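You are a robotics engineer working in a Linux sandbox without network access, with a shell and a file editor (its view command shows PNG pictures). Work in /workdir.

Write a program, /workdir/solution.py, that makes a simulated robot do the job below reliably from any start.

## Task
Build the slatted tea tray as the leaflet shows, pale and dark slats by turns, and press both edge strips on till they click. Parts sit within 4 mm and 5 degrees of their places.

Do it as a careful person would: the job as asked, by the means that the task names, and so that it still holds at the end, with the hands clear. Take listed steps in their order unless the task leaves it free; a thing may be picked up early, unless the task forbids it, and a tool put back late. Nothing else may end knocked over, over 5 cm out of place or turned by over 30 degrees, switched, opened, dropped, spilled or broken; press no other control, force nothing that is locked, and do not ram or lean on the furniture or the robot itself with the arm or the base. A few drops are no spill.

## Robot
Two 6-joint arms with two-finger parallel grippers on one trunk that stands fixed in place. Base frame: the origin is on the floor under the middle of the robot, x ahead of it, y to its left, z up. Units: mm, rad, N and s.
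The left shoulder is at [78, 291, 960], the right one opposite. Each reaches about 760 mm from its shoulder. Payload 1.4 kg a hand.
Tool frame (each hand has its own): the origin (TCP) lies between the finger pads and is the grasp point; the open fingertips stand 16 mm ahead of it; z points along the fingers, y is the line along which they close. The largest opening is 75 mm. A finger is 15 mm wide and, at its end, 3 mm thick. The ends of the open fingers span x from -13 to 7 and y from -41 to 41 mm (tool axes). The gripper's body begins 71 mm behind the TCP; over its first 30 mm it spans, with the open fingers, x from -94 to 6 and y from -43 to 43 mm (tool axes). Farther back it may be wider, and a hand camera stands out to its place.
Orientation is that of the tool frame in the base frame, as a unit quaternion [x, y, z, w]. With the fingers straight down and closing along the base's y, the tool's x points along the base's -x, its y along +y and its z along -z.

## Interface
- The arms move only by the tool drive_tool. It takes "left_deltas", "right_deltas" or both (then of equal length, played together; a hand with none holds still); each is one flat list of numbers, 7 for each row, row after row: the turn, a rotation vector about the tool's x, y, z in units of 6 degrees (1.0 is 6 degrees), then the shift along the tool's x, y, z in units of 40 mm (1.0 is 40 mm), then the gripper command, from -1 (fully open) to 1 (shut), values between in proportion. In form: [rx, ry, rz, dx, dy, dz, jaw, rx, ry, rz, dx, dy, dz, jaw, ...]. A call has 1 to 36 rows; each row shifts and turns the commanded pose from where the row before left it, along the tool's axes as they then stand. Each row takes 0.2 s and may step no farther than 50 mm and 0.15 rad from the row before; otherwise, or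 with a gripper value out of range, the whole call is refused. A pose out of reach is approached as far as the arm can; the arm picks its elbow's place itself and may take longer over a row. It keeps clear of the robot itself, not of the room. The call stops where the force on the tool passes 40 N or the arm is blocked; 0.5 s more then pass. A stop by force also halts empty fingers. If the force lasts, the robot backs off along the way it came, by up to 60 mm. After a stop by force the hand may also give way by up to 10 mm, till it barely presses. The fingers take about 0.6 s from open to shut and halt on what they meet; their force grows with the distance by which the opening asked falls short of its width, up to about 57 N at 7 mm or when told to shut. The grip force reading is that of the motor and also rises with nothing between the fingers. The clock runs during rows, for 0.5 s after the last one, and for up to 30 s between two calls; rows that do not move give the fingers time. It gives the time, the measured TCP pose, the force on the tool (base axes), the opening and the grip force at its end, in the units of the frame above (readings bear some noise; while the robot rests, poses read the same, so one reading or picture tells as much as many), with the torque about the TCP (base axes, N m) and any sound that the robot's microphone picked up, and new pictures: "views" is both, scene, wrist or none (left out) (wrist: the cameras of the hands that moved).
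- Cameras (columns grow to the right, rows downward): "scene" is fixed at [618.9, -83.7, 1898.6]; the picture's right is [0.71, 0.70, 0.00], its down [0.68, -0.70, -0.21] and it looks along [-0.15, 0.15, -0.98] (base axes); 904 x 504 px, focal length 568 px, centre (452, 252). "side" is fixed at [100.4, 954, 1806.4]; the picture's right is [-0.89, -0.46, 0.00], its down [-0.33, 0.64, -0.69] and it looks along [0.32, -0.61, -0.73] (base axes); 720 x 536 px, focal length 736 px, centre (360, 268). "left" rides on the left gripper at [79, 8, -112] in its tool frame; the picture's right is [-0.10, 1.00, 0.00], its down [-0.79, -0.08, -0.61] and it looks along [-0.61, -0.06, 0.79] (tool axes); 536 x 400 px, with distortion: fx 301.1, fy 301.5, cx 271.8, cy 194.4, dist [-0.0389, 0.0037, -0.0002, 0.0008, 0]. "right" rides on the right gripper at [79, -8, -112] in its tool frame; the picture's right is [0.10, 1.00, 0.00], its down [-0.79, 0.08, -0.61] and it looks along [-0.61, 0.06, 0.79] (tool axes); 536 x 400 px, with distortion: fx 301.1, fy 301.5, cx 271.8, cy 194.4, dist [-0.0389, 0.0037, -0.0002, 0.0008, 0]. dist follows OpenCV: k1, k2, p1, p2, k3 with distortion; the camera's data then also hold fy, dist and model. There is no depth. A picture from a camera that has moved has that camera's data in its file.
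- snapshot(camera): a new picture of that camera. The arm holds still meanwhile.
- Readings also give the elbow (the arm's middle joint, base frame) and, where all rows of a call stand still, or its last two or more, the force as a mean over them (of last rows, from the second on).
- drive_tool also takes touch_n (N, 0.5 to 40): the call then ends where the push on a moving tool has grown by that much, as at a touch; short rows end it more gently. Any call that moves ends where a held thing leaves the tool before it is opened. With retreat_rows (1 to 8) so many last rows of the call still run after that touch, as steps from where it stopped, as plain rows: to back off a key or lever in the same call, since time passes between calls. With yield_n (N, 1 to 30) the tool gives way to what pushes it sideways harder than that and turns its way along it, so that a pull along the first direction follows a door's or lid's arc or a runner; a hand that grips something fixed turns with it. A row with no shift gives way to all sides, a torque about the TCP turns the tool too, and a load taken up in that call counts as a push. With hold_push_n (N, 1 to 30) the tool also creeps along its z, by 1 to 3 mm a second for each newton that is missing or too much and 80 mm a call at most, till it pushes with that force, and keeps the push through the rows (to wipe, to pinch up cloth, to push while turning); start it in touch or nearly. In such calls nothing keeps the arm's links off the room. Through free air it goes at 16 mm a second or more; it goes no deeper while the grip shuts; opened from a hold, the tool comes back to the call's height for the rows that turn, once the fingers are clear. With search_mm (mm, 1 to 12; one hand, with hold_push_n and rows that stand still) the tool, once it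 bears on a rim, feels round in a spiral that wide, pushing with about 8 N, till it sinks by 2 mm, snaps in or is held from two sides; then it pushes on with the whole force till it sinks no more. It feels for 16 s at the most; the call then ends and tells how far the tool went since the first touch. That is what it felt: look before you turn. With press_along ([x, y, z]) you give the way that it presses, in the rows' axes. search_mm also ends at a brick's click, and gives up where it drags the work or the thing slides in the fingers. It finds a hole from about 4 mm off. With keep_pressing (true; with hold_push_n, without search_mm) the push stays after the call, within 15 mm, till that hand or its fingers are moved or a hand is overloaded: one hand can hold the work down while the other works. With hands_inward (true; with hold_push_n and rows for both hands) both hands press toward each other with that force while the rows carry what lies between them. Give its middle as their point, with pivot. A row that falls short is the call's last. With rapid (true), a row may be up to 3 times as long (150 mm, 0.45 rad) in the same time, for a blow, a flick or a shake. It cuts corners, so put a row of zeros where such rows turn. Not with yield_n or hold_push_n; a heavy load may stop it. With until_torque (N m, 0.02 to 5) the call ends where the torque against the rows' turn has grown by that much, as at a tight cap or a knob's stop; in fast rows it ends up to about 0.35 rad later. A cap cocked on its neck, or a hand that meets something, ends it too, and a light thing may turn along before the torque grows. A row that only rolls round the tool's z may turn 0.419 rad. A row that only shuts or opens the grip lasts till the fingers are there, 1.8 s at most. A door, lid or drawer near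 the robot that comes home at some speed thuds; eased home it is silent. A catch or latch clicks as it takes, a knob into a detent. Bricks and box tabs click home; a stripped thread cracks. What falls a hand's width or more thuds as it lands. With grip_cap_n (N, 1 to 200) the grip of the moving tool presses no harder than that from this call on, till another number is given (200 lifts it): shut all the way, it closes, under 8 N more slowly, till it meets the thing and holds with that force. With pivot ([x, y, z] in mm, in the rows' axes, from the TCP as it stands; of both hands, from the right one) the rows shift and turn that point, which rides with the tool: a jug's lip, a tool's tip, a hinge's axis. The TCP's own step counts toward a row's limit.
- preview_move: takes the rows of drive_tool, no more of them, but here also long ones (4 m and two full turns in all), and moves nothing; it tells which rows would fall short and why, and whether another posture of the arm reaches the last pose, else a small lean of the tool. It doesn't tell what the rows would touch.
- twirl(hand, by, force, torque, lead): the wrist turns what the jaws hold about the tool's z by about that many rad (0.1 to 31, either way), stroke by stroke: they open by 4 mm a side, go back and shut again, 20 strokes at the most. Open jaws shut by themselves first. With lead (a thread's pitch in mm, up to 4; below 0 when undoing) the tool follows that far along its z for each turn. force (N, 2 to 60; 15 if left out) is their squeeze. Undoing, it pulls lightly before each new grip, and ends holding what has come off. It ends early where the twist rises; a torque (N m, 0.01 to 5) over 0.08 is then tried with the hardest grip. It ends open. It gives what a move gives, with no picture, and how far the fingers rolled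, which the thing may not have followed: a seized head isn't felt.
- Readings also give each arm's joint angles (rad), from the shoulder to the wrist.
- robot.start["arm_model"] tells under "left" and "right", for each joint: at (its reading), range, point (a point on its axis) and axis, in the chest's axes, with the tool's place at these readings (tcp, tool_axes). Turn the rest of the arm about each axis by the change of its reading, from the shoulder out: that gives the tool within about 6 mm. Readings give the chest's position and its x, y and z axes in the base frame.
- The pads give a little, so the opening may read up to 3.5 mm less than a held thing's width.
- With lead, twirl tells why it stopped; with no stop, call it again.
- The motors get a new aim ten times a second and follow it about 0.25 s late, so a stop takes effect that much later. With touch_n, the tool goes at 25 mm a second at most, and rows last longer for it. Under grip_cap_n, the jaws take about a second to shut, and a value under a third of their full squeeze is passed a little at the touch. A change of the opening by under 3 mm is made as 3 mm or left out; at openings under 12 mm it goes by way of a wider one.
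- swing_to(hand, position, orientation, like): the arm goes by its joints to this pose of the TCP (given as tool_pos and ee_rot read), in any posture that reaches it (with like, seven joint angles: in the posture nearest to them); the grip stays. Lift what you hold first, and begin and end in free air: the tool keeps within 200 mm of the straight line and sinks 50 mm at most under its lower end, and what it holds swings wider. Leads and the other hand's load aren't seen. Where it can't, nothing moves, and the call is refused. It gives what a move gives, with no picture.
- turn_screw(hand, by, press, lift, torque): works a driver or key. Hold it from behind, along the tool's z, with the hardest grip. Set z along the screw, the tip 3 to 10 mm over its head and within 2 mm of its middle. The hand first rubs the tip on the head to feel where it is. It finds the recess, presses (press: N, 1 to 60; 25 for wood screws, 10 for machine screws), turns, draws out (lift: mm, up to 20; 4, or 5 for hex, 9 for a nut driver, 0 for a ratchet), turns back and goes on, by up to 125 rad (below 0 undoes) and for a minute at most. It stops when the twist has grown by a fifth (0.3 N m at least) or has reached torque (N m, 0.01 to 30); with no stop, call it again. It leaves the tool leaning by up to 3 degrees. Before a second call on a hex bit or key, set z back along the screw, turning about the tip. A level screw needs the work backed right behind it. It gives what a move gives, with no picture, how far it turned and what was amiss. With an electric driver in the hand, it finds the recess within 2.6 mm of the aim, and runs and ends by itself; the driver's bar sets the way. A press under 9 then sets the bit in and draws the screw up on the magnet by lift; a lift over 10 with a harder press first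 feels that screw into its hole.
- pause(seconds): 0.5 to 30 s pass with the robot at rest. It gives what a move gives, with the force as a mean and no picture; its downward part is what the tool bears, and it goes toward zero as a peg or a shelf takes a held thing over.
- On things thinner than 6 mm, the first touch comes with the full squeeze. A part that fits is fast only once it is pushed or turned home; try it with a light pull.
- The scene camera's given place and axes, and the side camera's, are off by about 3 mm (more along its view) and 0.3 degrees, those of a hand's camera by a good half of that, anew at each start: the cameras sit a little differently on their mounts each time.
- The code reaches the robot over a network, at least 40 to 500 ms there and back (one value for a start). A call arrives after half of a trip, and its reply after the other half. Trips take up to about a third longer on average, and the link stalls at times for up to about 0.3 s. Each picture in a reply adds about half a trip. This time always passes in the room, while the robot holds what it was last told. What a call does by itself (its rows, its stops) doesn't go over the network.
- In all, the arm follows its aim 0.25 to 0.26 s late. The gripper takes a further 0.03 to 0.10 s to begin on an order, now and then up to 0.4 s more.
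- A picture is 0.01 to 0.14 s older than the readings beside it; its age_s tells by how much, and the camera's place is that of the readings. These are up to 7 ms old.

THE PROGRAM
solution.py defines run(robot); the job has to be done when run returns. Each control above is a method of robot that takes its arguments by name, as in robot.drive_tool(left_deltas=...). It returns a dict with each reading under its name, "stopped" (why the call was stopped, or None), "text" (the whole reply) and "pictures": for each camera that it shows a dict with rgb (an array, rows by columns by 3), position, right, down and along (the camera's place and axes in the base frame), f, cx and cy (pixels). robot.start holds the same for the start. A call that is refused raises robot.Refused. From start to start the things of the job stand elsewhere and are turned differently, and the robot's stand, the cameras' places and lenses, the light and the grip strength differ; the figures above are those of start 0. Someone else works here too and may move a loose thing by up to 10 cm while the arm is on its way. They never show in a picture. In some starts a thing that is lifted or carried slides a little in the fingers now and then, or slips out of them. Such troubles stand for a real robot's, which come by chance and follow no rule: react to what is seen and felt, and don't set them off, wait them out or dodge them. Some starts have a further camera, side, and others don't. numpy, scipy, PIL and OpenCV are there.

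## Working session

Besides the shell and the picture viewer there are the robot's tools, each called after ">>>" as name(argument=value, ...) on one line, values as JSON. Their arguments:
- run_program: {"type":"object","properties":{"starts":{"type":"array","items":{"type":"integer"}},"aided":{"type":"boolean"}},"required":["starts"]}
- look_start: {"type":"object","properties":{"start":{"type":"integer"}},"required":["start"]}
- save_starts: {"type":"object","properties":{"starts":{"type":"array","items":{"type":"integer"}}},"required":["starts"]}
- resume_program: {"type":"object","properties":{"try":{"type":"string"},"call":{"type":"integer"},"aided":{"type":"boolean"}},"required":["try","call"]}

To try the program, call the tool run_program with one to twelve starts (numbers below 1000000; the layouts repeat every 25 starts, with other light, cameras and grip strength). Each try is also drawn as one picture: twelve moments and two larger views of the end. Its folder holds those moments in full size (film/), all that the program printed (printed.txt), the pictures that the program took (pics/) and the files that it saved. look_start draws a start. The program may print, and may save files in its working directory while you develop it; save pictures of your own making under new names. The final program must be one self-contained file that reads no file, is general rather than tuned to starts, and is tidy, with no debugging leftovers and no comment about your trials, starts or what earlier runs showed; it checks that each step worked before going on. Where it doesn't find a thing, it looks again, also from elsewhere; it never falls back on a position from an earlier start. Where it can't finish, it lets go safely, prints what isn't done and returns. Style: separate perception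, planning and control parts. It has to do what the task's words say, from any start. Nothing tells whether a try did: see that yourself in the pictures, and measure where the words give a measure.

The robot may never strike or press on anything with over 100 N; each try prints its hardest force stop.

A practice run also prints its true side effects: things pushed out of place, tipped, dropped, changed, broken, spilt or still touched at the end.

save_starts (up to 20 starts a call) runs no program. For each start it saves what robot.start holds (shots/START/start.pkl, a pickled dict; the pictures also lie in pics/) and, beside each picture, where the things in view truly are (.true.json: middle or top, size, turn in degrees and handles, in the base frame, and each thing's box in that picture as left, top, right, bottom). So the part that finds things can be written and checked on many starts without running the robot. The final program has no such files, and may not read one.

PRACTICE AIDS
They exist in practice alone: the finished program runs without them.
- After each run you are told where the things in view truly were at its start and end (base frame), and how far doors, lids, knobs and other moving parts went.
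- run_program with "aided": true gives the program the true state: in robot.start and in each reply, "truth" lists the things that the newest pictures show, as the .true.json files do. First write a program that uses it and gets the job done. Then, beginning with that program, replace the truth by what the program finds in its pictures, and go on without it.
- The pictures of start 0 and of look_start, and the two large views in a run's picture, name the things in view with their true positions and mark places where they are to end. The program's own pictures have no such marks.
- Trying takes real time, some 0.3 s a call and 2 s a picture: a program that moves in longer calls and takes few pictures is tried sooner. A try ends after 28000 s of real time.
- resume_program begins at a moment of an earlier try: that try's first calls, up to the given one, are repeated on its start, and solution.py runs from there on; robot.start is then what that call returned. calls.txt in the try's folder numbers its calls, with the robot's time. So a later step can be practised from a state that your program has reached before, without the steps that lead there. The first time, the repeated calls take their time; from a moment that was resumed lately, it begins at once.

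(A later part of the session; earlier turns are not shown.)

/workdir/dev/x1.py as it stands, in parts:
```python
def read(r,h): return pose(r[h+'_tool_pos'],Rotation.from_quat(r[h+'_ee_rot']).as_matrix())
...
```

```bash
cd /workdir; cat src/i_job.py
```

```text
# ======================================================================================
# Control: the hands' skills
# ======================================================================================

class Worker:
    """Carries out plans, looking before and after each step."""

    def __init__(self, robot):
        self.robot, self.world = robot, World(robot.start)
        self.arms = {hand: Arm(robot, self.world, hand) for hand in self.world.hands}
        self.calibrated = False

    def look(self, *hands, lengthwise=None):
        return self.world.look({hand: self.arms[hand].picture() for hand in hands}, lengthwise)

    def look_for(self, part, *hands):
        """Looks, twice if need be, and makes sure that the part is where it is thought to be."""
        lengthwise = None if part.kind is FRAME else part
        if not any(self.look(*hands, lengthwise=lengthwise) and self.world.sees(part) for _ in range(2)):
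            (part if part.state == LOOSE else self.world.frame).lose()
            raise Mishap(f"the {part.kind.name} is not where it was")

    def go(self, hand, tool):
        if np.linalg.norm((hand.pose - tool)[:3, 3]) > 25:
            self.arms[hand].travel(tool)

    def park(self, hand):
        self.go(hand, park_pose(hand))

    def approach(self, hand, tool, watch=None):
        """Goes over a pose, after the other hand has made way; that one may watch from a pose."""
        other = self.world.other(hand)

        def crowded(own, others):
            return hand.side * (own[1, 3] - others[1, 3]) < 200 and np.linalg.norm((own - others)[:2, 3]) < 330

        if watch is not None:
            self.arms[other].set_opening(75)
        if watch is not None and not crowded(hand.pose, watch):
            self.go(other, watch)
        elif crowded(tool, other.pose):
            self.park(other)
        self.arms[hand].travel(tool)
        if watch is not None:
            self.go(other, watch)

    def survey(self):
        """Finds all that lies loose: with the fixed cameras, and what these miss with the hands' own."""
        world = self.world
        for hand in world.hands:
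            self.park(hand)
        world.survey([world.fixed_view(name, self.robot.snapshot(camera=name)["pictures"][name])
                      for name in world.cameras])
        if world.those(LOST) or not self.calibrated:
            self.look_round()
        world.trust_unmoved()

    def look_round(self):
        """Each hand looks over its half of the table, which also calibrates it."""
        world = self.world
        for hand in world.hands:
            self.arms[hand].set_opening(75)
            for tool in lookout_poses(world, hand):
                self.arms[hand].travel(tool)
                picture = self.arms[hand].picture()
                if (world.look({hand: picture}) or self.calibrated) and world.those(LOST):
                    world.seek([world.hand_view(hand, picture)])
            self.park(hand)
        self.calibrated = True

    def recover(self):
        """Frees both hands after a mishap, and finds out how things stand."""
        for hand in self.world.hands:
            self._back_off(hand)
        for hand in self.world.hands:
            if hand.load:
                self.put_down(hand).lose()
        self.survey()

    def recalibrate(self):
        """Recovers without trusting what the hands have learnt of their own places."""
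        for hand in self.world.hands:
            hand.calibration.doubt()
        self.calibrated = False
        self.recover()

    def _back_off(self, hand):
        arm = self.arms[hand]
        if arm.overstretched:
            arm.bend_elbow()
        arm.relax()
        if not hand.load and arm.jaw > 0.9 and hand.opening > 4:
            arm.open_to(hand.opening + 12)
        arm.rise()

    def withdraw(self):
        """Ends with the hands empty and clear of the work, as far as that can be done."""
        for hand, _ in itertools.product(self.world.hands, range(2)):
            try:
                if hand.load or hand.tips_height() < CLEAR_Z - TABLE_Z:
                    self._back_off(hand)
                if hand.load:
                    self.put_down(hand)
                self.park(hand)
            except Mishap as mishap:
                print(f"Setback: {mishap}")

    def put_down(self, hand, next_grasp=None):
        """Lays the load wherever there is room, and returns it."""
        part, where = hand.load, plan_put_down(self.world, hand, next_grasp)
        if where is None:
            raise Mishap(f"there is no room to lay the {part.kind.name} down")
        self.lay_down(hand, where)
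        return part

    def take(self, part, stance):
        hand, kind = stance.grasp.hand, part.kind
        arm = self.arms[hand]
        part.node.local = stance.where

        def tool(rise=0.0):
            return shifted(part.pose @ stance.grasp.tool, rise * UP)

        arm.set_opening(stance.opening)
        self.approach(hand, tool())
        self.look_for(part, hand)
        arm.slide(tool(kind.size[2] + 8), rests=1)
        self.look_for(part, hand)
        arm.settle(tool(kind.size[2] + 8), 1.5, 1.0 * DEG)
        arm.slide(tool(4), pace=8)
        arm.settle(tool(4), 2.0, 1.2 * DEG, tries=2, upright=0.7)
        self._touch_down(hand, tool(), on_table=kind is not PAN)
        if hand.pose[2, 3] > tool(7)[2, 3]:
            part.lose()
            raise Mishap(f"the fingers did not get down round the {kind.name}")
        arm.open_to(0)
        if abs(hand.opening - kind.grip_width) > 4:
            part.lose()
            raise Mishap(f"the fingers did not close on the {kind.name}")
        hand.take_load(part)

    def pick_up(self, part, stance):
        """Takes a part from the table, and draws it away from the table's edge before it goes up."""
        hand = stance.grasp.hand
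        self.take(part, stance)
        shift, raised = plan_inward(self.world, hand), shifted(hand.pose, 18 * UP)
        if shift.any():
            self.arms[hand].slide(raised, pace=8)
            self.arms[hand].slide(shifted(raised, shift))

    def _touch_down(self, hand, tool, on_table):
        """Lowers the fingertips till they rest lightly on what is under them."""
        arm = self.arms[hand]
        arm.trim[2] = -3.5
        arm.slide(shifted(tool, -6 * UP), pace=6)
        if on_table and abs(hand.tips_height()) < 6:
            hand.tips_on_table()
        arm.ease()

    def let_go(self, hand, opening):
        part, hand.load = hand.load, None
        self.arms[hand].open_to(opening)
        return part

    def lay_down(self, hand, where):
        """Sets the load on the table and lets go."""
        arm, part = self.arms[hand], hand.load
        self.approach(hand, hand.laying(where))
        self.look(hand, lengthwise=part)
        tool = hand.laying(where)
        arm.slide(shifted(tool, 8 * UP))
        if arm.lag > (20 if hand.load_tilt() < 10 * DEG else 45):
            self.world.foreign |= part.footprint(where)
            raise Mishap(f"something is in the way of the {part.kind.name}")
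        arm.settle(shifted(tool, 8 * UP), 1.5, 0.7 * DEG, upright=4)
        arm.trim[2] = max(arm.trim[2], -9)
        arm.slide(shifted(tool, -2.5 * UP), pace=5)
        rest = flat_pose(*part.pose[:2, 3], where[2, 3], yaw_of(part.pose))
        self.let_go(hand, part.kind.grip_width + 10).put(LOOSE, rest, lying(3, 2))
        arm.rise()
        self.look_for(part, hand)

    def carry_out(self, transfer):
        hand = transfer.take.grasp.hand
        self.pick_up(transfer.part, transfer.take)
        if transfer.place is None:
            self.lay_down(hand, transfer.leave.where)
        else:
            self.seat(hand, transfer)

    def seat(self, hand, transfer):
        """Lines the load up over its place in the frame, works it in, and lets go."""
        world, arm, part, watcher = self.world, self.arms[hand], hand.load, self.world.other(hand)
        fitting = Fitting(world, part, transfer.place, transfer.leave.where)
        self.approach(hand, fitting.tool(fitting.hover()), watch_pose(watcher, fitting.pose[:3, 3]))
        for _ in range(4):
            self._line_up(hand, fitting)
            if self._lower_in(hand, fitting):
                break
            arm.slide(fitting.tool(fitting.hover(28)), pace=8, room=arm.CALM_ROOM)
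        else:
            raise Mishap(f"the {part.kind.name} does not go in")
        arm.ease()
        rest = shifted(fitting.pose, part.kind.rest_z * UP)
        self.let_go(hand, transfer.leave.opening).put(SEATED, rest, NEW_SEAT_SPREAD, world.frame.node)
        part.place, part.confirmed = transfer.place, False
        arm.rise()
        self.look_for(part, hand, watcher)
        part.confirmed = True

    def inspect(self, part):
        """Looks from both sides at a part that was let go in its place. If it is not there, seeks it on the table."""
        for hand in self.world.hands:
            self.arms[hand].set_opening(75)
            self.go(hand, watch_pose(hand, part.pose[:3, 3]))
        self.look_for(self.world.frame, *self.world.hands)
        part.confirmed = self.world.sees(part)
        if not part.confirmed:
            part.lose()
            self.survey()
        if part.state == LOST:
            raise Impasse(f"one {part.kind.name} does not lie right in the frame")

    def _look_at_load(self, hand):
        """Looks with both hands, twice if need be, and makes sure of the frame and the load."""
        world, part = self.world, hand.load
        for _ in range(2):
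            frame_seen = self.look(hand, world.other(hand), lengthwise=part) and world.sees(world.frame)
            if frame_seen and world.sees(part):
                return
        if frame_seen:
            raise Mishap(f"the {part.kind.name} has shifted in the fingers")
        world.frame.lose()
        raise Mishap("the frame is not where it was")

    def _line_up(self, hand, fitting):
        """Comes down over the place, and steers till both hands' cameras show the load in line."""
        arm, hover = self.arms[hand], fitting.hover()

        def in_line(tolerance):
            miss = fitting.offsets() - hover
            return (np.abs(miss[:, :2]) < tolerance).all() and miss[:, 2].mean() < 3 and np.ptp(miss[:, 2]) < 3

        self._look_at_load(hand)
        tool = fitting.tool(fitting.hover(-fitting.hover(0)[0, 2]))
        room = min(hand.room(tool), hand.room(fitting.tool(hover)))
        if room < 4 or clearance(self.world, tool, hand.opening) < -2 or hand.load_tilt() > 24 * DEG:
            raise Mishap(f"the {fitting.kind.name} lies askew in the fingers")
        for _ in range(3):
            for _ in range(3):
                if not in_line(1.0):
                    arm.steer(fitting.tool(hover))
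                if arm.lag > 12:
                    raise Mishap(f"something is in the way of the {fitting.kind.name}")
            self._look_at_load(hand)
            if in_line(2.5):
                break

    def _lower_in(self, hand, fitting):
        """Works the load in, and once more if the pictures show it caught but not down. Tells whether it is in."""
        for _ in range(2):
            if not self._work_in(self.arms[hand], fitting):
                return False
            self._look_at_load(hand)
            if fitting.is_down() or not fitting.inside().all():
                break
        return fitting.is_in()

    def _work_in(self, arm, fitting):
        """Lands the load lightly, again and again, till both ends are in and down. Tells whether they are."""
        misses = 0
        for _ in range(18):
            start, goal, doubtful = fitting.next_landing(misses)
            ends_in, height = fitting.inside().sum(), fitting.heights().max()

            def got_on():
                return fitting.inside().sum() > ends_in if ends_in < 2 else fitting.heights().max() < height - 4

            if misses or (ends_in < 2 and (fitting.heights() < start[:, 2] - 3)[doubtful].any()):
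                arm.slide(shifted(fitting.tool(start), 9 * UP), pace=8)
            arm.slide(fitting.tool(goal), pace=5)
            if fitting.is_down() and (not got_on() or fitting.still_to_go() < 1.5):
                return True
            landed = fitting.offsets()
            arm.trim += 0.6 * miss_between(fitting.tool(landed), fitting.tool(np.c_[goal[:, :2], landed[:, 2]]))
            arm.trim[:2] = np.clip(arm.trim[:2], -6, 6)
            if not got_on():
                arm.follow([fitting.tool(offsets) for offsets in fitting.sweep(goal, doubtful, misses)])
                if fitting.still_to_go() < 4:
                    return True
            misses = 0 if got_on() else misses + 1
            if misses == len(fitting.SEARCH):
                break
        return False

    def pull_frame(self, goal):
        """Grips a wall of the frame and slides it over the table toward the goal."""
        frame, pull = self.world.frame, plan_pull(self.world, goal)
        if pull is None:
            raise Mishap("no hand reaches the frame")
        hand, arm = pull.hand, self.arms[pull.hand]
        arm.set_opening(pull.opening)
        self.approach(hand, frame.pose @ pull.grip)
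        self.look_for(frame, hand)
        arm.slide(shifted(frame.pose @ pull.grip, 22 * UP), pace=10)
        arm.settle(shifted(frame.pose @ pull.grip, 22 * UP), 2.0, 1.5 * DEG, tries=2)
        arm.slide(frame.pose @ pull.grip, pace=8)
        arm.settle(frame.pose @ pull.grip, 2.5, 1.5 * DEG, tries=2)
        arm.open_to(0)
        if abs(hand.opening - pull.wall) > 4:
            raise Mishap("the fingers did not close on the frame's wall")
        held = inverse(hand.pose) @ frame.pose
        arm.slide(pull.goal @ pull.grip, pace=6)
        arm.settle(pull.goal @ pull.grip, 6.0, 2 * DEG, tries=2, upright=4, gain=0.9)
        arm.relax()
        reached = hand.pose @ held
        frame.put(LOOSE, flat_pose(*reached[:2, 3], TABLE_Z, yaw_of(reached)), lying(5, 3))
        arm.open_to(min(pull.opening, pull.wall + 16))
        arm.rise()
        self.look_for(frame, hand)

    def hook(self, part, push):
        """Draws a part nearer with the shut fingertips."""
        hand, planned = push.hand, part.pose
        arm = self.arms[hand]

        def tool(rise):
            return shifted(push.tool, (part.pose - planned)[:3, 3] + rise * UP)

        arm.set_opening(0)
        self.approach(hand, tool(0))
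        for rise in (35, 18):
            self.look_for(part, hand)
            arm.slide(tool(rise), pace=8, rests=2)
        arm.settle(tool(18), 2.0, 1.5 * DEG)
        arm.trim[2] = -3.5
        for depth in (8, 14, 20):
            arm.slide(tool(-depth), pace=5, rests=1)
            if hand.tips_height() < 6.5:
                break
        arm.slide(shifted(tool(-depth), push.shift), pace=6)
        part.lose()
        arm.slide(shifted(hand.pose, -6 * unit(push.shift) + 25 * UP))
        self.survey()

    def press_strip(self, part):
        """Presses on the middle of the strip, harder and harder, till it clicks home."""
        spot = np.array([0, 0, STRIP.size[2]])
        push = plan_press(self.world, transform(part.pose, spot))
        if push is None:
            raise Mishap("no hand reaches the edge strip")
        hand, arm = push.hand, self.arms[push.hand]
        arm.set_opening(0)
        self.approach(hand, push.tool)
        self.look_for(self.world.frame, hand)
        outward = unit((part.pose - self.world.frame.pose)[:3, 3] * (1, 1, 0))
        tool = fingertips_at(transform(part.pose, spot) + 3 * outward, push.tool[:3, :3])
        arm.slide(shifted(tool, 8 * UP))
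        arm.settle(shifted(tool, 8 * UP), 2.0, 1.5 * DEG)
        arm.heard = ""
        try:
            part.vain_presses += arm.press(tool)
            arm.slide(shifted(tool, 18 * UP), pace=10)
        finally:
            part.clicked = arm.heard_click()
        arm.rise()
        if not part.clicked:
            raise Mishap("the edge strip did not click")

    def turn_over(self, strip):
        """A strip looks alike from both sides, but clicks only the right way up. Lays it down turned over."""
        giver = self._lift_off(strip)
        taker = self.world.other(giver)
        handover = Handover(giver, taker)
        self.put_down(giver, handover.give)
        self.park(taker)
        stance = taking(self.world, strip, handover.give)
        if stance is None:
            raise Mishap("the edge strip cannot be taken so as to turn it over")
        self.pick_up(strip, stance)
        self._hand_over(handover)
        self.park(giver)
        self.arms[taker].travel(handover.level_pose(taker))
        self.put_down(taker)

    def _lift_off(self, strip):
        """Draws a strip off its pegs, unless the frame comes along. Returns the hand that holds it."""
        frame, stance = self.world.frame, plan_take(self.world, strip)
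        if stance is None:
            raise Impasse("no hand reaches the edge strip that does not click")
        hand, arm, seat = stance.grasp.hand, self.arms[stance.grasp.hand], inverse(frame.pose) @ strip.pose
        strip.put(LOOSE, strip.pose, lying(1, 1))
        self.take(strip, stance)
        gripped = hand.pose
        arm.slide(shifted(gripped, 24 * UP), pace=3)
        if not (self.look(hand) and self.world.sees(frame)):
            arm.slide(gripped, pace=3)
            self.let_go(hand, stance.opening).put(SEATED, frame.pose @ seat, NEW_SEAT_SPREAD, frame.node)
            raise Mishap("the edge strip does not come off")
        strip.place, strip.vain_presses = None, 0
        return hand

    def _hand_over(self, handover):
        giver, taker = handover.give.hand, handover.receive.hand
        giving, receiving, aback = self.arms[giver], self.arms[taker], pose((0, 0, -70))
        giving.travel(handover.level_pose(giver))
        giving.travel(handover.offered)
        giving.settle(handover.offered, 3.0, 2 * DEG, upright=1)
        receiving.set_opening(75)
        receiving.travel(handover.accepted @ aback)
        receiving.slide(handover.accepted, pace=8)
        receiving.settle(handover.accepted, 3.0, 2 * DEG, upright=1)
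        receiving.open_to(0)
        if abs(taker.opening - STRIP.grip_width) > 4:
            receiving.open_to(75)
            receiving.slide(handover.accepted @ aback)
            self.park(taker)
            giving.travel(handover.level_pose(giver))
            raise Mishap("the other hand did not get hold of the edge strip")
        strip = self.let_go(giver, 75)
        strip.put(LOOSE, taker.pose @ inverse(handover.receive.tool), None)
        taker.take_load(strip)
        giving.slide(handover.offered @ aback)


# ======================================================================================
# The job
# ======================================================================================

class Job:
    MOST_STEPS, MOST_MISHAPS, MOST_PULLS = 120, 30, 6
    NEAR_ENOUGH, NEAR_FOR_STRIP, NEAR_FOR_PAN = 445, 480, 505       # of the frame's middle, ahead of the robot

    def __init__(self, robot):
        self.worker = Worker(robot)
        self.world = self.worker.world
        self.pulls = 0

    def open_places(self, kind):
        filled = [part.place for part in self.world.those(SEATED, kind)]
        return [place for place in range(kind.count) if place not in filled]

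    def make_room(self, kind):
        """One step toward having the frame where the hands reach all of it. Tells whether one was taken.

        The strips that lie before the frame are laid aside. While there is no room for that, the
        first parts go in where the frame stands, or else the strips and the frame close up.
        """
        world, worker, x = self.world, self.worker, self.world.frame.pose[0, 3]
        strips = sorted(world.those(LOOSE, STRIP), key=lambda part: part.pose[0, 3])
        near_enough = self.NEAR_FOR_STRIP if world.those(SEATED, PALE_SLAT) else self.NEAR_ENOUGH
        if x < near_enough or self.pulls >= self.MOST_PULLS:
            return False
        way = frame_way(world, frame_spot(world, strips))
        strips = [strip for strip in strips if (strip.footprint() & grown(way, 16)).any()]
        for strip in reversed(strips):
            transfer = plan_relay(world, strip, self.open_places(STRIP), grown(way, 12))
            if transfer and transfer.leave.cost < 0.5:
                worker.carry_out(transfer)
                return True
        transfer = plan_direct(world, kind, self.open_places(kind)) if strips and kind in (PAN, BEARER) else None
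        if transfer and transfer.leave.grasp.hand.room(transfer.leave.tool) > 18:
            worker.carry_out(transfer)
            return True
        goal = frame_spot(world)
        for strip in strips if goal[0, 3] > self.NEAR_FOR_PAN else ():
            spot = front_spot(world, strip)
            transfer = None if spot is None else plan_move(world, strip, spot)
            if transfer:
                worker.carry_out(transfer)
                return True
        if goal[0, 3] > x - 15:
            return False
        self.pulls += 1
        worker.pull_frame(goal)
        return True

    def advance(self, kind):
        """One step toward having a further part of this kind in the frame."""
        world, places = self.world, self.open_places(kind)
        parts = sorted(world.those(LOOSE, kind), key=lambda part: part.pose[0, 3])
        if not parts:
            raise Mishap(f"one {kind.name} is not to be seen")
        transfer = plan_direct(world, kind, places) or plan_relay(world, parts[0], places)
        part = transfer.part if transfer else parts[0]
        push = plan_hook(world, part) if transfer is None or transfer.take.at_full_stretch else None
        if push and (transfer is None or push.cost < 3):
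            self.worker.hook(part, push)
        elif transfer:
            self.worker.carry_out(transfer)
        else:
            raise Mishap(f"one {kind.name} is out of reach")

    def step(self):
        """Does the next thing. Tells whether there was one."""
        if self.world.frame.state == LOST:
            raise Mishap("the frame is not to be seen")
        kinds = [kind for kind in LEAFLET_ORDER if self.open_places(kind)]
        unconfirmed = [part for part in self.world.those(SEATED) if not part.confirmed]
        unpressed = [part for part in self.world.those(SEATED, STRIP) if not part.clicked]
        if unconfirmed:
            self.worker.inspect(unconfirmed[0])
        elif unpressed and kinds in ([], [STRIP]):
            remedy = self.worker.press_strip if unpressed[0].vain_presses < 2 else self.worker.turn_over
            remedy(unpressed[0])
        elif kinds and not self.make_room(kinds[0]):
            self.advance(kinds[0])
        return bool(kinds or unconfirmed or unpressed)

    def do(self):
        mishaps, in_a_row, action = 0, 0, self.worker.survey
        for _ in range(self.MOST_STEPS):
            try:
                if action:
                    action()
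                action = None
                if not self.step():
                    break
                in_a_row = 0
            except Mishap as mishap:
                print(f"Setback: {mishap}")
                mishaps, in_a_row = mishaps + 1, in_a_row + 1
                action = self.worker.recover if in_a_row % 3 else self.worker.recalibrate
                if mishaps > self.MOST_MISHAPS:
                    break
            except Impasse as impasse:
                print(f"Stopping: {impasse}")
                break
        self.worker.withdraw()
        self.report()

    def report(self):
        undone = [f"{len(self.open_places(kind))} x {kind.name} not in place"
                  for kind in LEAFLET_ORDER if self.open_places(kind)]
        undone += ["edge strip not clicked home" for part in self.world.those(SEATED, STRIP) if not part.clicked]
        print("Not done: " + "; ".join(undone) if undone else "The tray is built.")


def run(robot):
    Job(robot).do()
```

```bash
cd /workdir; cat > /tmp/big_e.py <<'EOF'
import re,glob,numpy as np
for f in sorted(glob.glob('runs/0[45]*/trace.txt')):
    L=open(f).read().split('\n')
    for i,l in enumerate(L):
        m=re.search(r' \. [lr] \[(.*?)\] e \[(.*?)\] \[(.*?)\] F \[(.*?)\]',l)
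        if not m: continue
        p,e,r,F=[np.array(x.split(),float) for x in m.groups()]
        if p[2]>825 and (np.linalg.norm(e)>11 or np.linalg.norm(r)>2) and np.linalg.norm(F)<15:
            print(f.split('/')[1],i+1,l.strip()[:150])
EOF
python3 /tmp/big_e.py | wc -l; python3 /tmp/big_e.py | tail -60
```

```text
765
056_start184 649 1265.1 #655   . l [501.6  31.  829.4] e [ 4.2 -2.2 41.5] [-1.1 -1.7 -0.4] F [ 3.9 -1.4 12.7] o0.0
056_start184 650 1266.5 #656   . l [501.6  31.2 828.9] e [ 4.8 -2.4 47. ] [-1.2 -2.  -0.3] F [ 1.5 -0.1 14. ] o0.0
056_start186 484 1003.6 #491   . l [351.5  49.7 828.8] e [ 2.3 -2.3 16.7] [-0.6 -0.6 -0.1] F [ 4.4 -2.1 10.3] o0.0
056_start186 485 1005.2 #492   . l [351.2  49.8 828.1] e [ 2.8 -2.4 22.4] [-0.8 -1.1 -0. ] F [-0.1  1.5 12.8] o0.0
056_start186 486 1006.7 #493   . l [351.3  49.8 827.9] e [ 2.9 -2.6 27.9] [-0.8 -1.  -0. ] F [ 0.3  0.6 14.1] o0.0
056_start186 525 1076.9 #535   . l [506.5  51.3 829.5] e [ 0.1 -3.2 17.8] [-0.5 -1.  -0.2] F [ 7.1 -2.5  7.4] o0.0
056_start186 526 1078.4 #536   . l [506.6  51.2 829.3] e [ 1.1 -3.1 23.3] [-0.6 -1.  -0.3] F [ 7.1 -4.3 10.1] o0.0
056_start186 527 1080.0 #537   . l [506.4  51.3 828.5] e [ 1.6 -3.6 28.6] [-0.9 -1.4 -0.2] F [ 0.3 -0.6  9.9] o0.0
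056_start186 528 1081.5 #538   . l [506.5  51.4 828.1] e [ 1.9 -3.7 34.2] [-0.9 -1.7 -0.2] F [ 4.8 -1.4 12. ] o0.0
056_start187 492 869.4 #518   . l [355.5  29.4 830.1] e [-0.9 -3.2 17.4] [-0.7 -0.2 -0.4] F [ 3.1 -3.5  8.2] o0.0
056_start187 493 870.6 #519   . l [355.5  29.2 829.8] e [ 0.3 -3.4 23.3] [-0.9 -0.3 -0.3] F [ 2.3 -2.6 11.4] o0.0
056_start187 494 871.9 #520   . l [355.5  29.5 829.4] e [ 0.9 -4.2 29. ] [-1.2 -0.8 -0.2] F [ 1.9 -0.9 13.1] o0.0
056_start187 568 1000.5 #602   . l [511.3  31.4 831.5] e [ 0.6 -1.2 22. ] [-0.7 -1.1  0.1] F [ 2.  -1.7  6.1] o0.0
056_start187 569 1001.7 #603   . l [511.4  31.2 831.1] e [ 1.2 -1.7 27.3] [-0.8 -1.2  0.2] F [-5.6  3.1  7.6] o0.0
056_start187 570 1003.1 #604   . l [511.2  31.6 831.1] e [ 2.3 -1.1 33.2] [-0.8 -1.3  0.2] F [-7.1  4.6  9.9] o0.0
056_start187 571 1004.3 #605   . l [511.5  32.  830.8] e [ 2.4 -1.4 39. ] [-0.7 -1.6  0. ] F [ 2.7 -2.5 12.4] o0.0
056_start187 572 1005.6 #606   . l [511.2  31.7 830.6] e [ 3.4 -1.1 44.8] [-0.7 -2.   0.1] F [ 3.5 -3.1 12.6] o0.0
056_start187 573 1006.9 #607   . l [511.3  31.7 830.2] e [ 3.9 -1.6 50.3] [-0.8 -2.2  0.3] F [-0.3  0.1 14.4] o0.0
056_start189 90 197.7 #97   . l [405.4  10.4 854.6] e [ 48.7 -14.9   8.9] [ -4.3 -11.   -0.6] F [0.6 1.8 5. ] o48.1
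056_start189 99 208.4 #109   . l [187.6  71.4 862.7] e [-44.6  12.9  24.3] [ 4.8 11.1  0.4] F [-1.6  1.8 -1.5] o47.6  room14/-4 q [ 48.7  38.9   0.   91.5  84.3  69. 
056_start189 555 993.4 #564   . l [399.1  11.  830.6] e [ 4.6  1.6 16.6] [ 0.3 -0.8  0.5] F [-0.1 -1.1  7. ] o0.0
056_start189 556 994.7 #565   . l [399.3  11.5 830.4] e [ 5.9  2.1 22.4] [ 0.3 -0.9  0.6] F [ 2.1 -2.7 11.9] o0.0
056_start189 557 996.0 #566   . l [399.   11.1 830.7] e [ 6.   1.5 28.4] [-0.2 -1.4  0.5] F [ 4.  -3.4 11.5] o0.0
056_start189 558 997.3 #567   . l [399.   11.  830.3] e [ 6.2  0.5 34. ] [-0.3 -1.4  0.4] F [ 2.6 -1.5 12.9] o0.0
056_start189 559 998.6 #568   . l [399.1  11.1 830.6] e [ 7.  -0.1 40. ] [-0.6 -1.9  0.6] F [ 1.1 -0.8 14.2] o0.0
056_start189 754 1378.9 #752   . l [525.1  63.9 834.1] e [-0.2  4.7 -0.8] [1.9 0.8 0.5] F [ 1.2 -0.4 -0.3] o29.1 [-0.5  0.2 15.1 -0.6 -0.2 22.2]
056_start189 762 1391.3 #759     . l [529.   61.5 825.5] e [6.7 1.  9.7] [-0.7 -0.5  0.7] F [-7.1  1.3  0.6] o29.1 [ 2.8  3.5  5.2  2.6  3.6 16.5]
056_start189 785 1427.0 #783   . l [535.6  23.4 829.1] e [ 6.6  4.3 19.9] [ 0.1 -0.9  1. ] F [ 0.  -0.2  5.2] o0.0
056_start189 786 1428.2 #784   . l [536.2  23.6 828.9] e [ 7.6  3.7 25.4] [-0.  -1.3  0.9] F [ 4.7 -2.6  7.6] o0.0
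056_start189 787 1429.5 #785   . l [536.5  23.8 828.6] e [ 9.6  3.6 31. ] [ 0.2 -1.9  1. ] F [-1.2 -0.6  6.2] o0.0
056_start189 788 1430.8 #786   . l [536.6  24.3 828.3] e [11.2  4.4 36.5] [ 0.3 -2.5  1. ] F [0.  0.1 9.4] o0.0
056_start189 789 1432.1 #787   . l [537.   23.8 828. ] e [12.5  4.4 42. ] [ 0.5 -3.1  1.1] F [-0.7 -0.6 10.2] o0.0
056_start189 790 1433.4 #788   . l [538.4  23.7 827.7] e [15.6  2.9 47.3] [ 0.4 -4.2  1.2] F [-1.3  0.2 11.8] o0.0
056_start189 791 1434.7 #789   . l [538.7  23.9 827.4] e [19.4  2.5 52.7] [ 0.3 -4.9  1.1] F [-1.9  0.5 12.6] o0.0
056_start189 792 1435.9 #790   . l [539.9  23.4 827.1] e [22.   2.  58.1] [ 0.2 -5.6  1.2] F [-3.7  1.6 14.4] o0.0
056_start189 800 1444.5 #796   . l [534.6  29.8 835.9] e [-2.   4.9 -6.8] [1.5 1.6 0.4] F [ 6.  -4.   0.2] o0.0  room8/4 q [ 31.3  70.2   0.   28.6  69.8  89.5 -60.4]
056_start189 814 1476.2 #809   . r [533.9  18.  827.4] e [ 2.3  1.8 13.5] [0.4 0.1 0.4] F [2.9 1.3 4.1] o0.0
056_start189 815 1477.4 #810   . r [534.  18. 827.] e [ 3.1  2.1 19.1] [ 0.5 -0.2  0.4] F [3.8 0.7 5.8] o0.0
056_start189 816 1478.7 #811   . r [533.6  18.2 826.5] e [ 3.4  2.6 24.8] [ 0.8 -0.7  0.5] F [2.9 1.2 7.1] o0.0
056_start189 817 1480.1 #812   . r [533.7  18.5 826.3] e [ 3.5  3.3 30.6] [ 1.1 -0.7  0.5] F [8.3 4.1 7.8] o0.0
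056_start189 818 1481.4 #813   . r [535.4  20.9 825.9] e [ 6.3  6.1 36.4] [ 2.1 -1.3  0.6] F [1.2 0.  8.2] o0.0
056_start189 819 1482.8 #814   . r [535.8  21.3 825.2] e [10.8 11.3 42. ] [ 3.1 -2.6  0.7] F [ 0.5  0.4 10.3] o0.0
056_start189 820 1484.1 #815   . r [536.6  19.6 825.1] e [12.5 11.6 48. ] [ 3.8 -3.   0.8] F [ 5.5  3.4 10.7] o0.0
056_start189 845 1525.4 #838   . r [533.9  17.6 827.5] e [ 2.9  2.1 14.8] [ 0.3 -0.2  0.6] F [3.3 0.9 4.5] o0.0
056_start189 846 1526.7 #839   . r [533.6  17.7 827.3] e [ 3.3  2.4 20.7] [ 0.7 -0.6  0.5] F [3.6 2.  5.8] o0.0
056_start189 847 1528.0 #840   . r [533.4  17.7 826.5] e [ 3.1  2.8 26. ] [ 0.8 -0.8  0.6] F [-0.4 -0.3  6.5] o0.0
056_start189 848 1529.3 #841   . r [533.2  18.2 825.9] e [ 3.4  3.3 31.4] [ 1.1 -0.7  0.7] F [2.6 0.4 9.8] o0.0
056_start189 849 1530.5 #842   . r [532.9  18.7 825.5] e [ 3.5  5.  37. ] [ 1.5 -0.7  0.8] F [ 1.4 -0.3  9. ] o0.0
056_start189 888 1631.6 #879   . l [532.5  23.  828.8] e [ 7.   4.9 20.4] [ 0.5 -1.3  0.7] F [-2.5  1.2  5. ] o0.0
056_start189 889 1632.9 #880   . l [532.4  23.3 828.8] e [ 7.6  4.7 26.2] [ 0.3 -1.5  0.8] F [ 0.3 -1.9  8.2] o0.0
056_start189 890 1634.2 #881   . l [532.3  23.4 828.3] e [ 8.   4.8 31.7] [ 0.6 -1.8  0.7] F [-1.5  0.5  8.8] o0.0
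056_start189 891 1635.5 #882   . l [532.3  23.6 828. ] e [ 8.6  5.1 37.2] [ 1.  -2.4  0.9] F [-0.4 -0.8 11.4] o0.0
056_start189 892 1636.7 #883   . l [532.3  23.7 828. ] e [ 9.3  5.3 43. ] [ 0.8 -2.7  0.9] F [-0.4 -0.9 12.4] o0.0
056_start189 893 1638.0 #884   . l [532.3  24.1 827.8] e [10.1  5.4 48.7] [ 1.2 -2.8  0.9] F [-1.2 -1.  13.7] o0.0
056_start189 914 1672.6 #901   . r [535.2  17.7 827.9] e [ 3.7  1.6 16. ] [ 0.7 -0.5  0.6] F [7.7 3.6 4.6] o0.0
056_start189 915 1673.9 #902   . r [535.7  18.4 826.9] e [ 5.   2.4 21.1] [ 1.  -0.7  0.6] F [3.6 1.4 5.9] o0.0
056_start189 916 1675.2 #903   . r [535.6  18.6 826.5] e [ 6.4  4.3 26.8] [ 1.4 -1.3  0.6] F [3.9 2.4 7. ] o0.0
056_start189 917 1676.4 #904   . r [535.2  19.  826.2] e [ 6.9  4.8 32.6] [ 1.9 -1.4  0.8] F [2.8 0.3 8.6] o0.0
056_start189 918 1677.7 #905   . r [536.1  20.6 825.8] e [ 7.4  7.7 38.2] [ 2.5 -1.7  1. ] F [3.  1.  8.4] o0.0
056_start189 919 1679.0 #906   . r [536.1  20.4 825.2] e [ 9.8 11.1 43.9] [ 2.9 -2.1  1. ] F [ 2.9  0.8 10.2] o0.0
```

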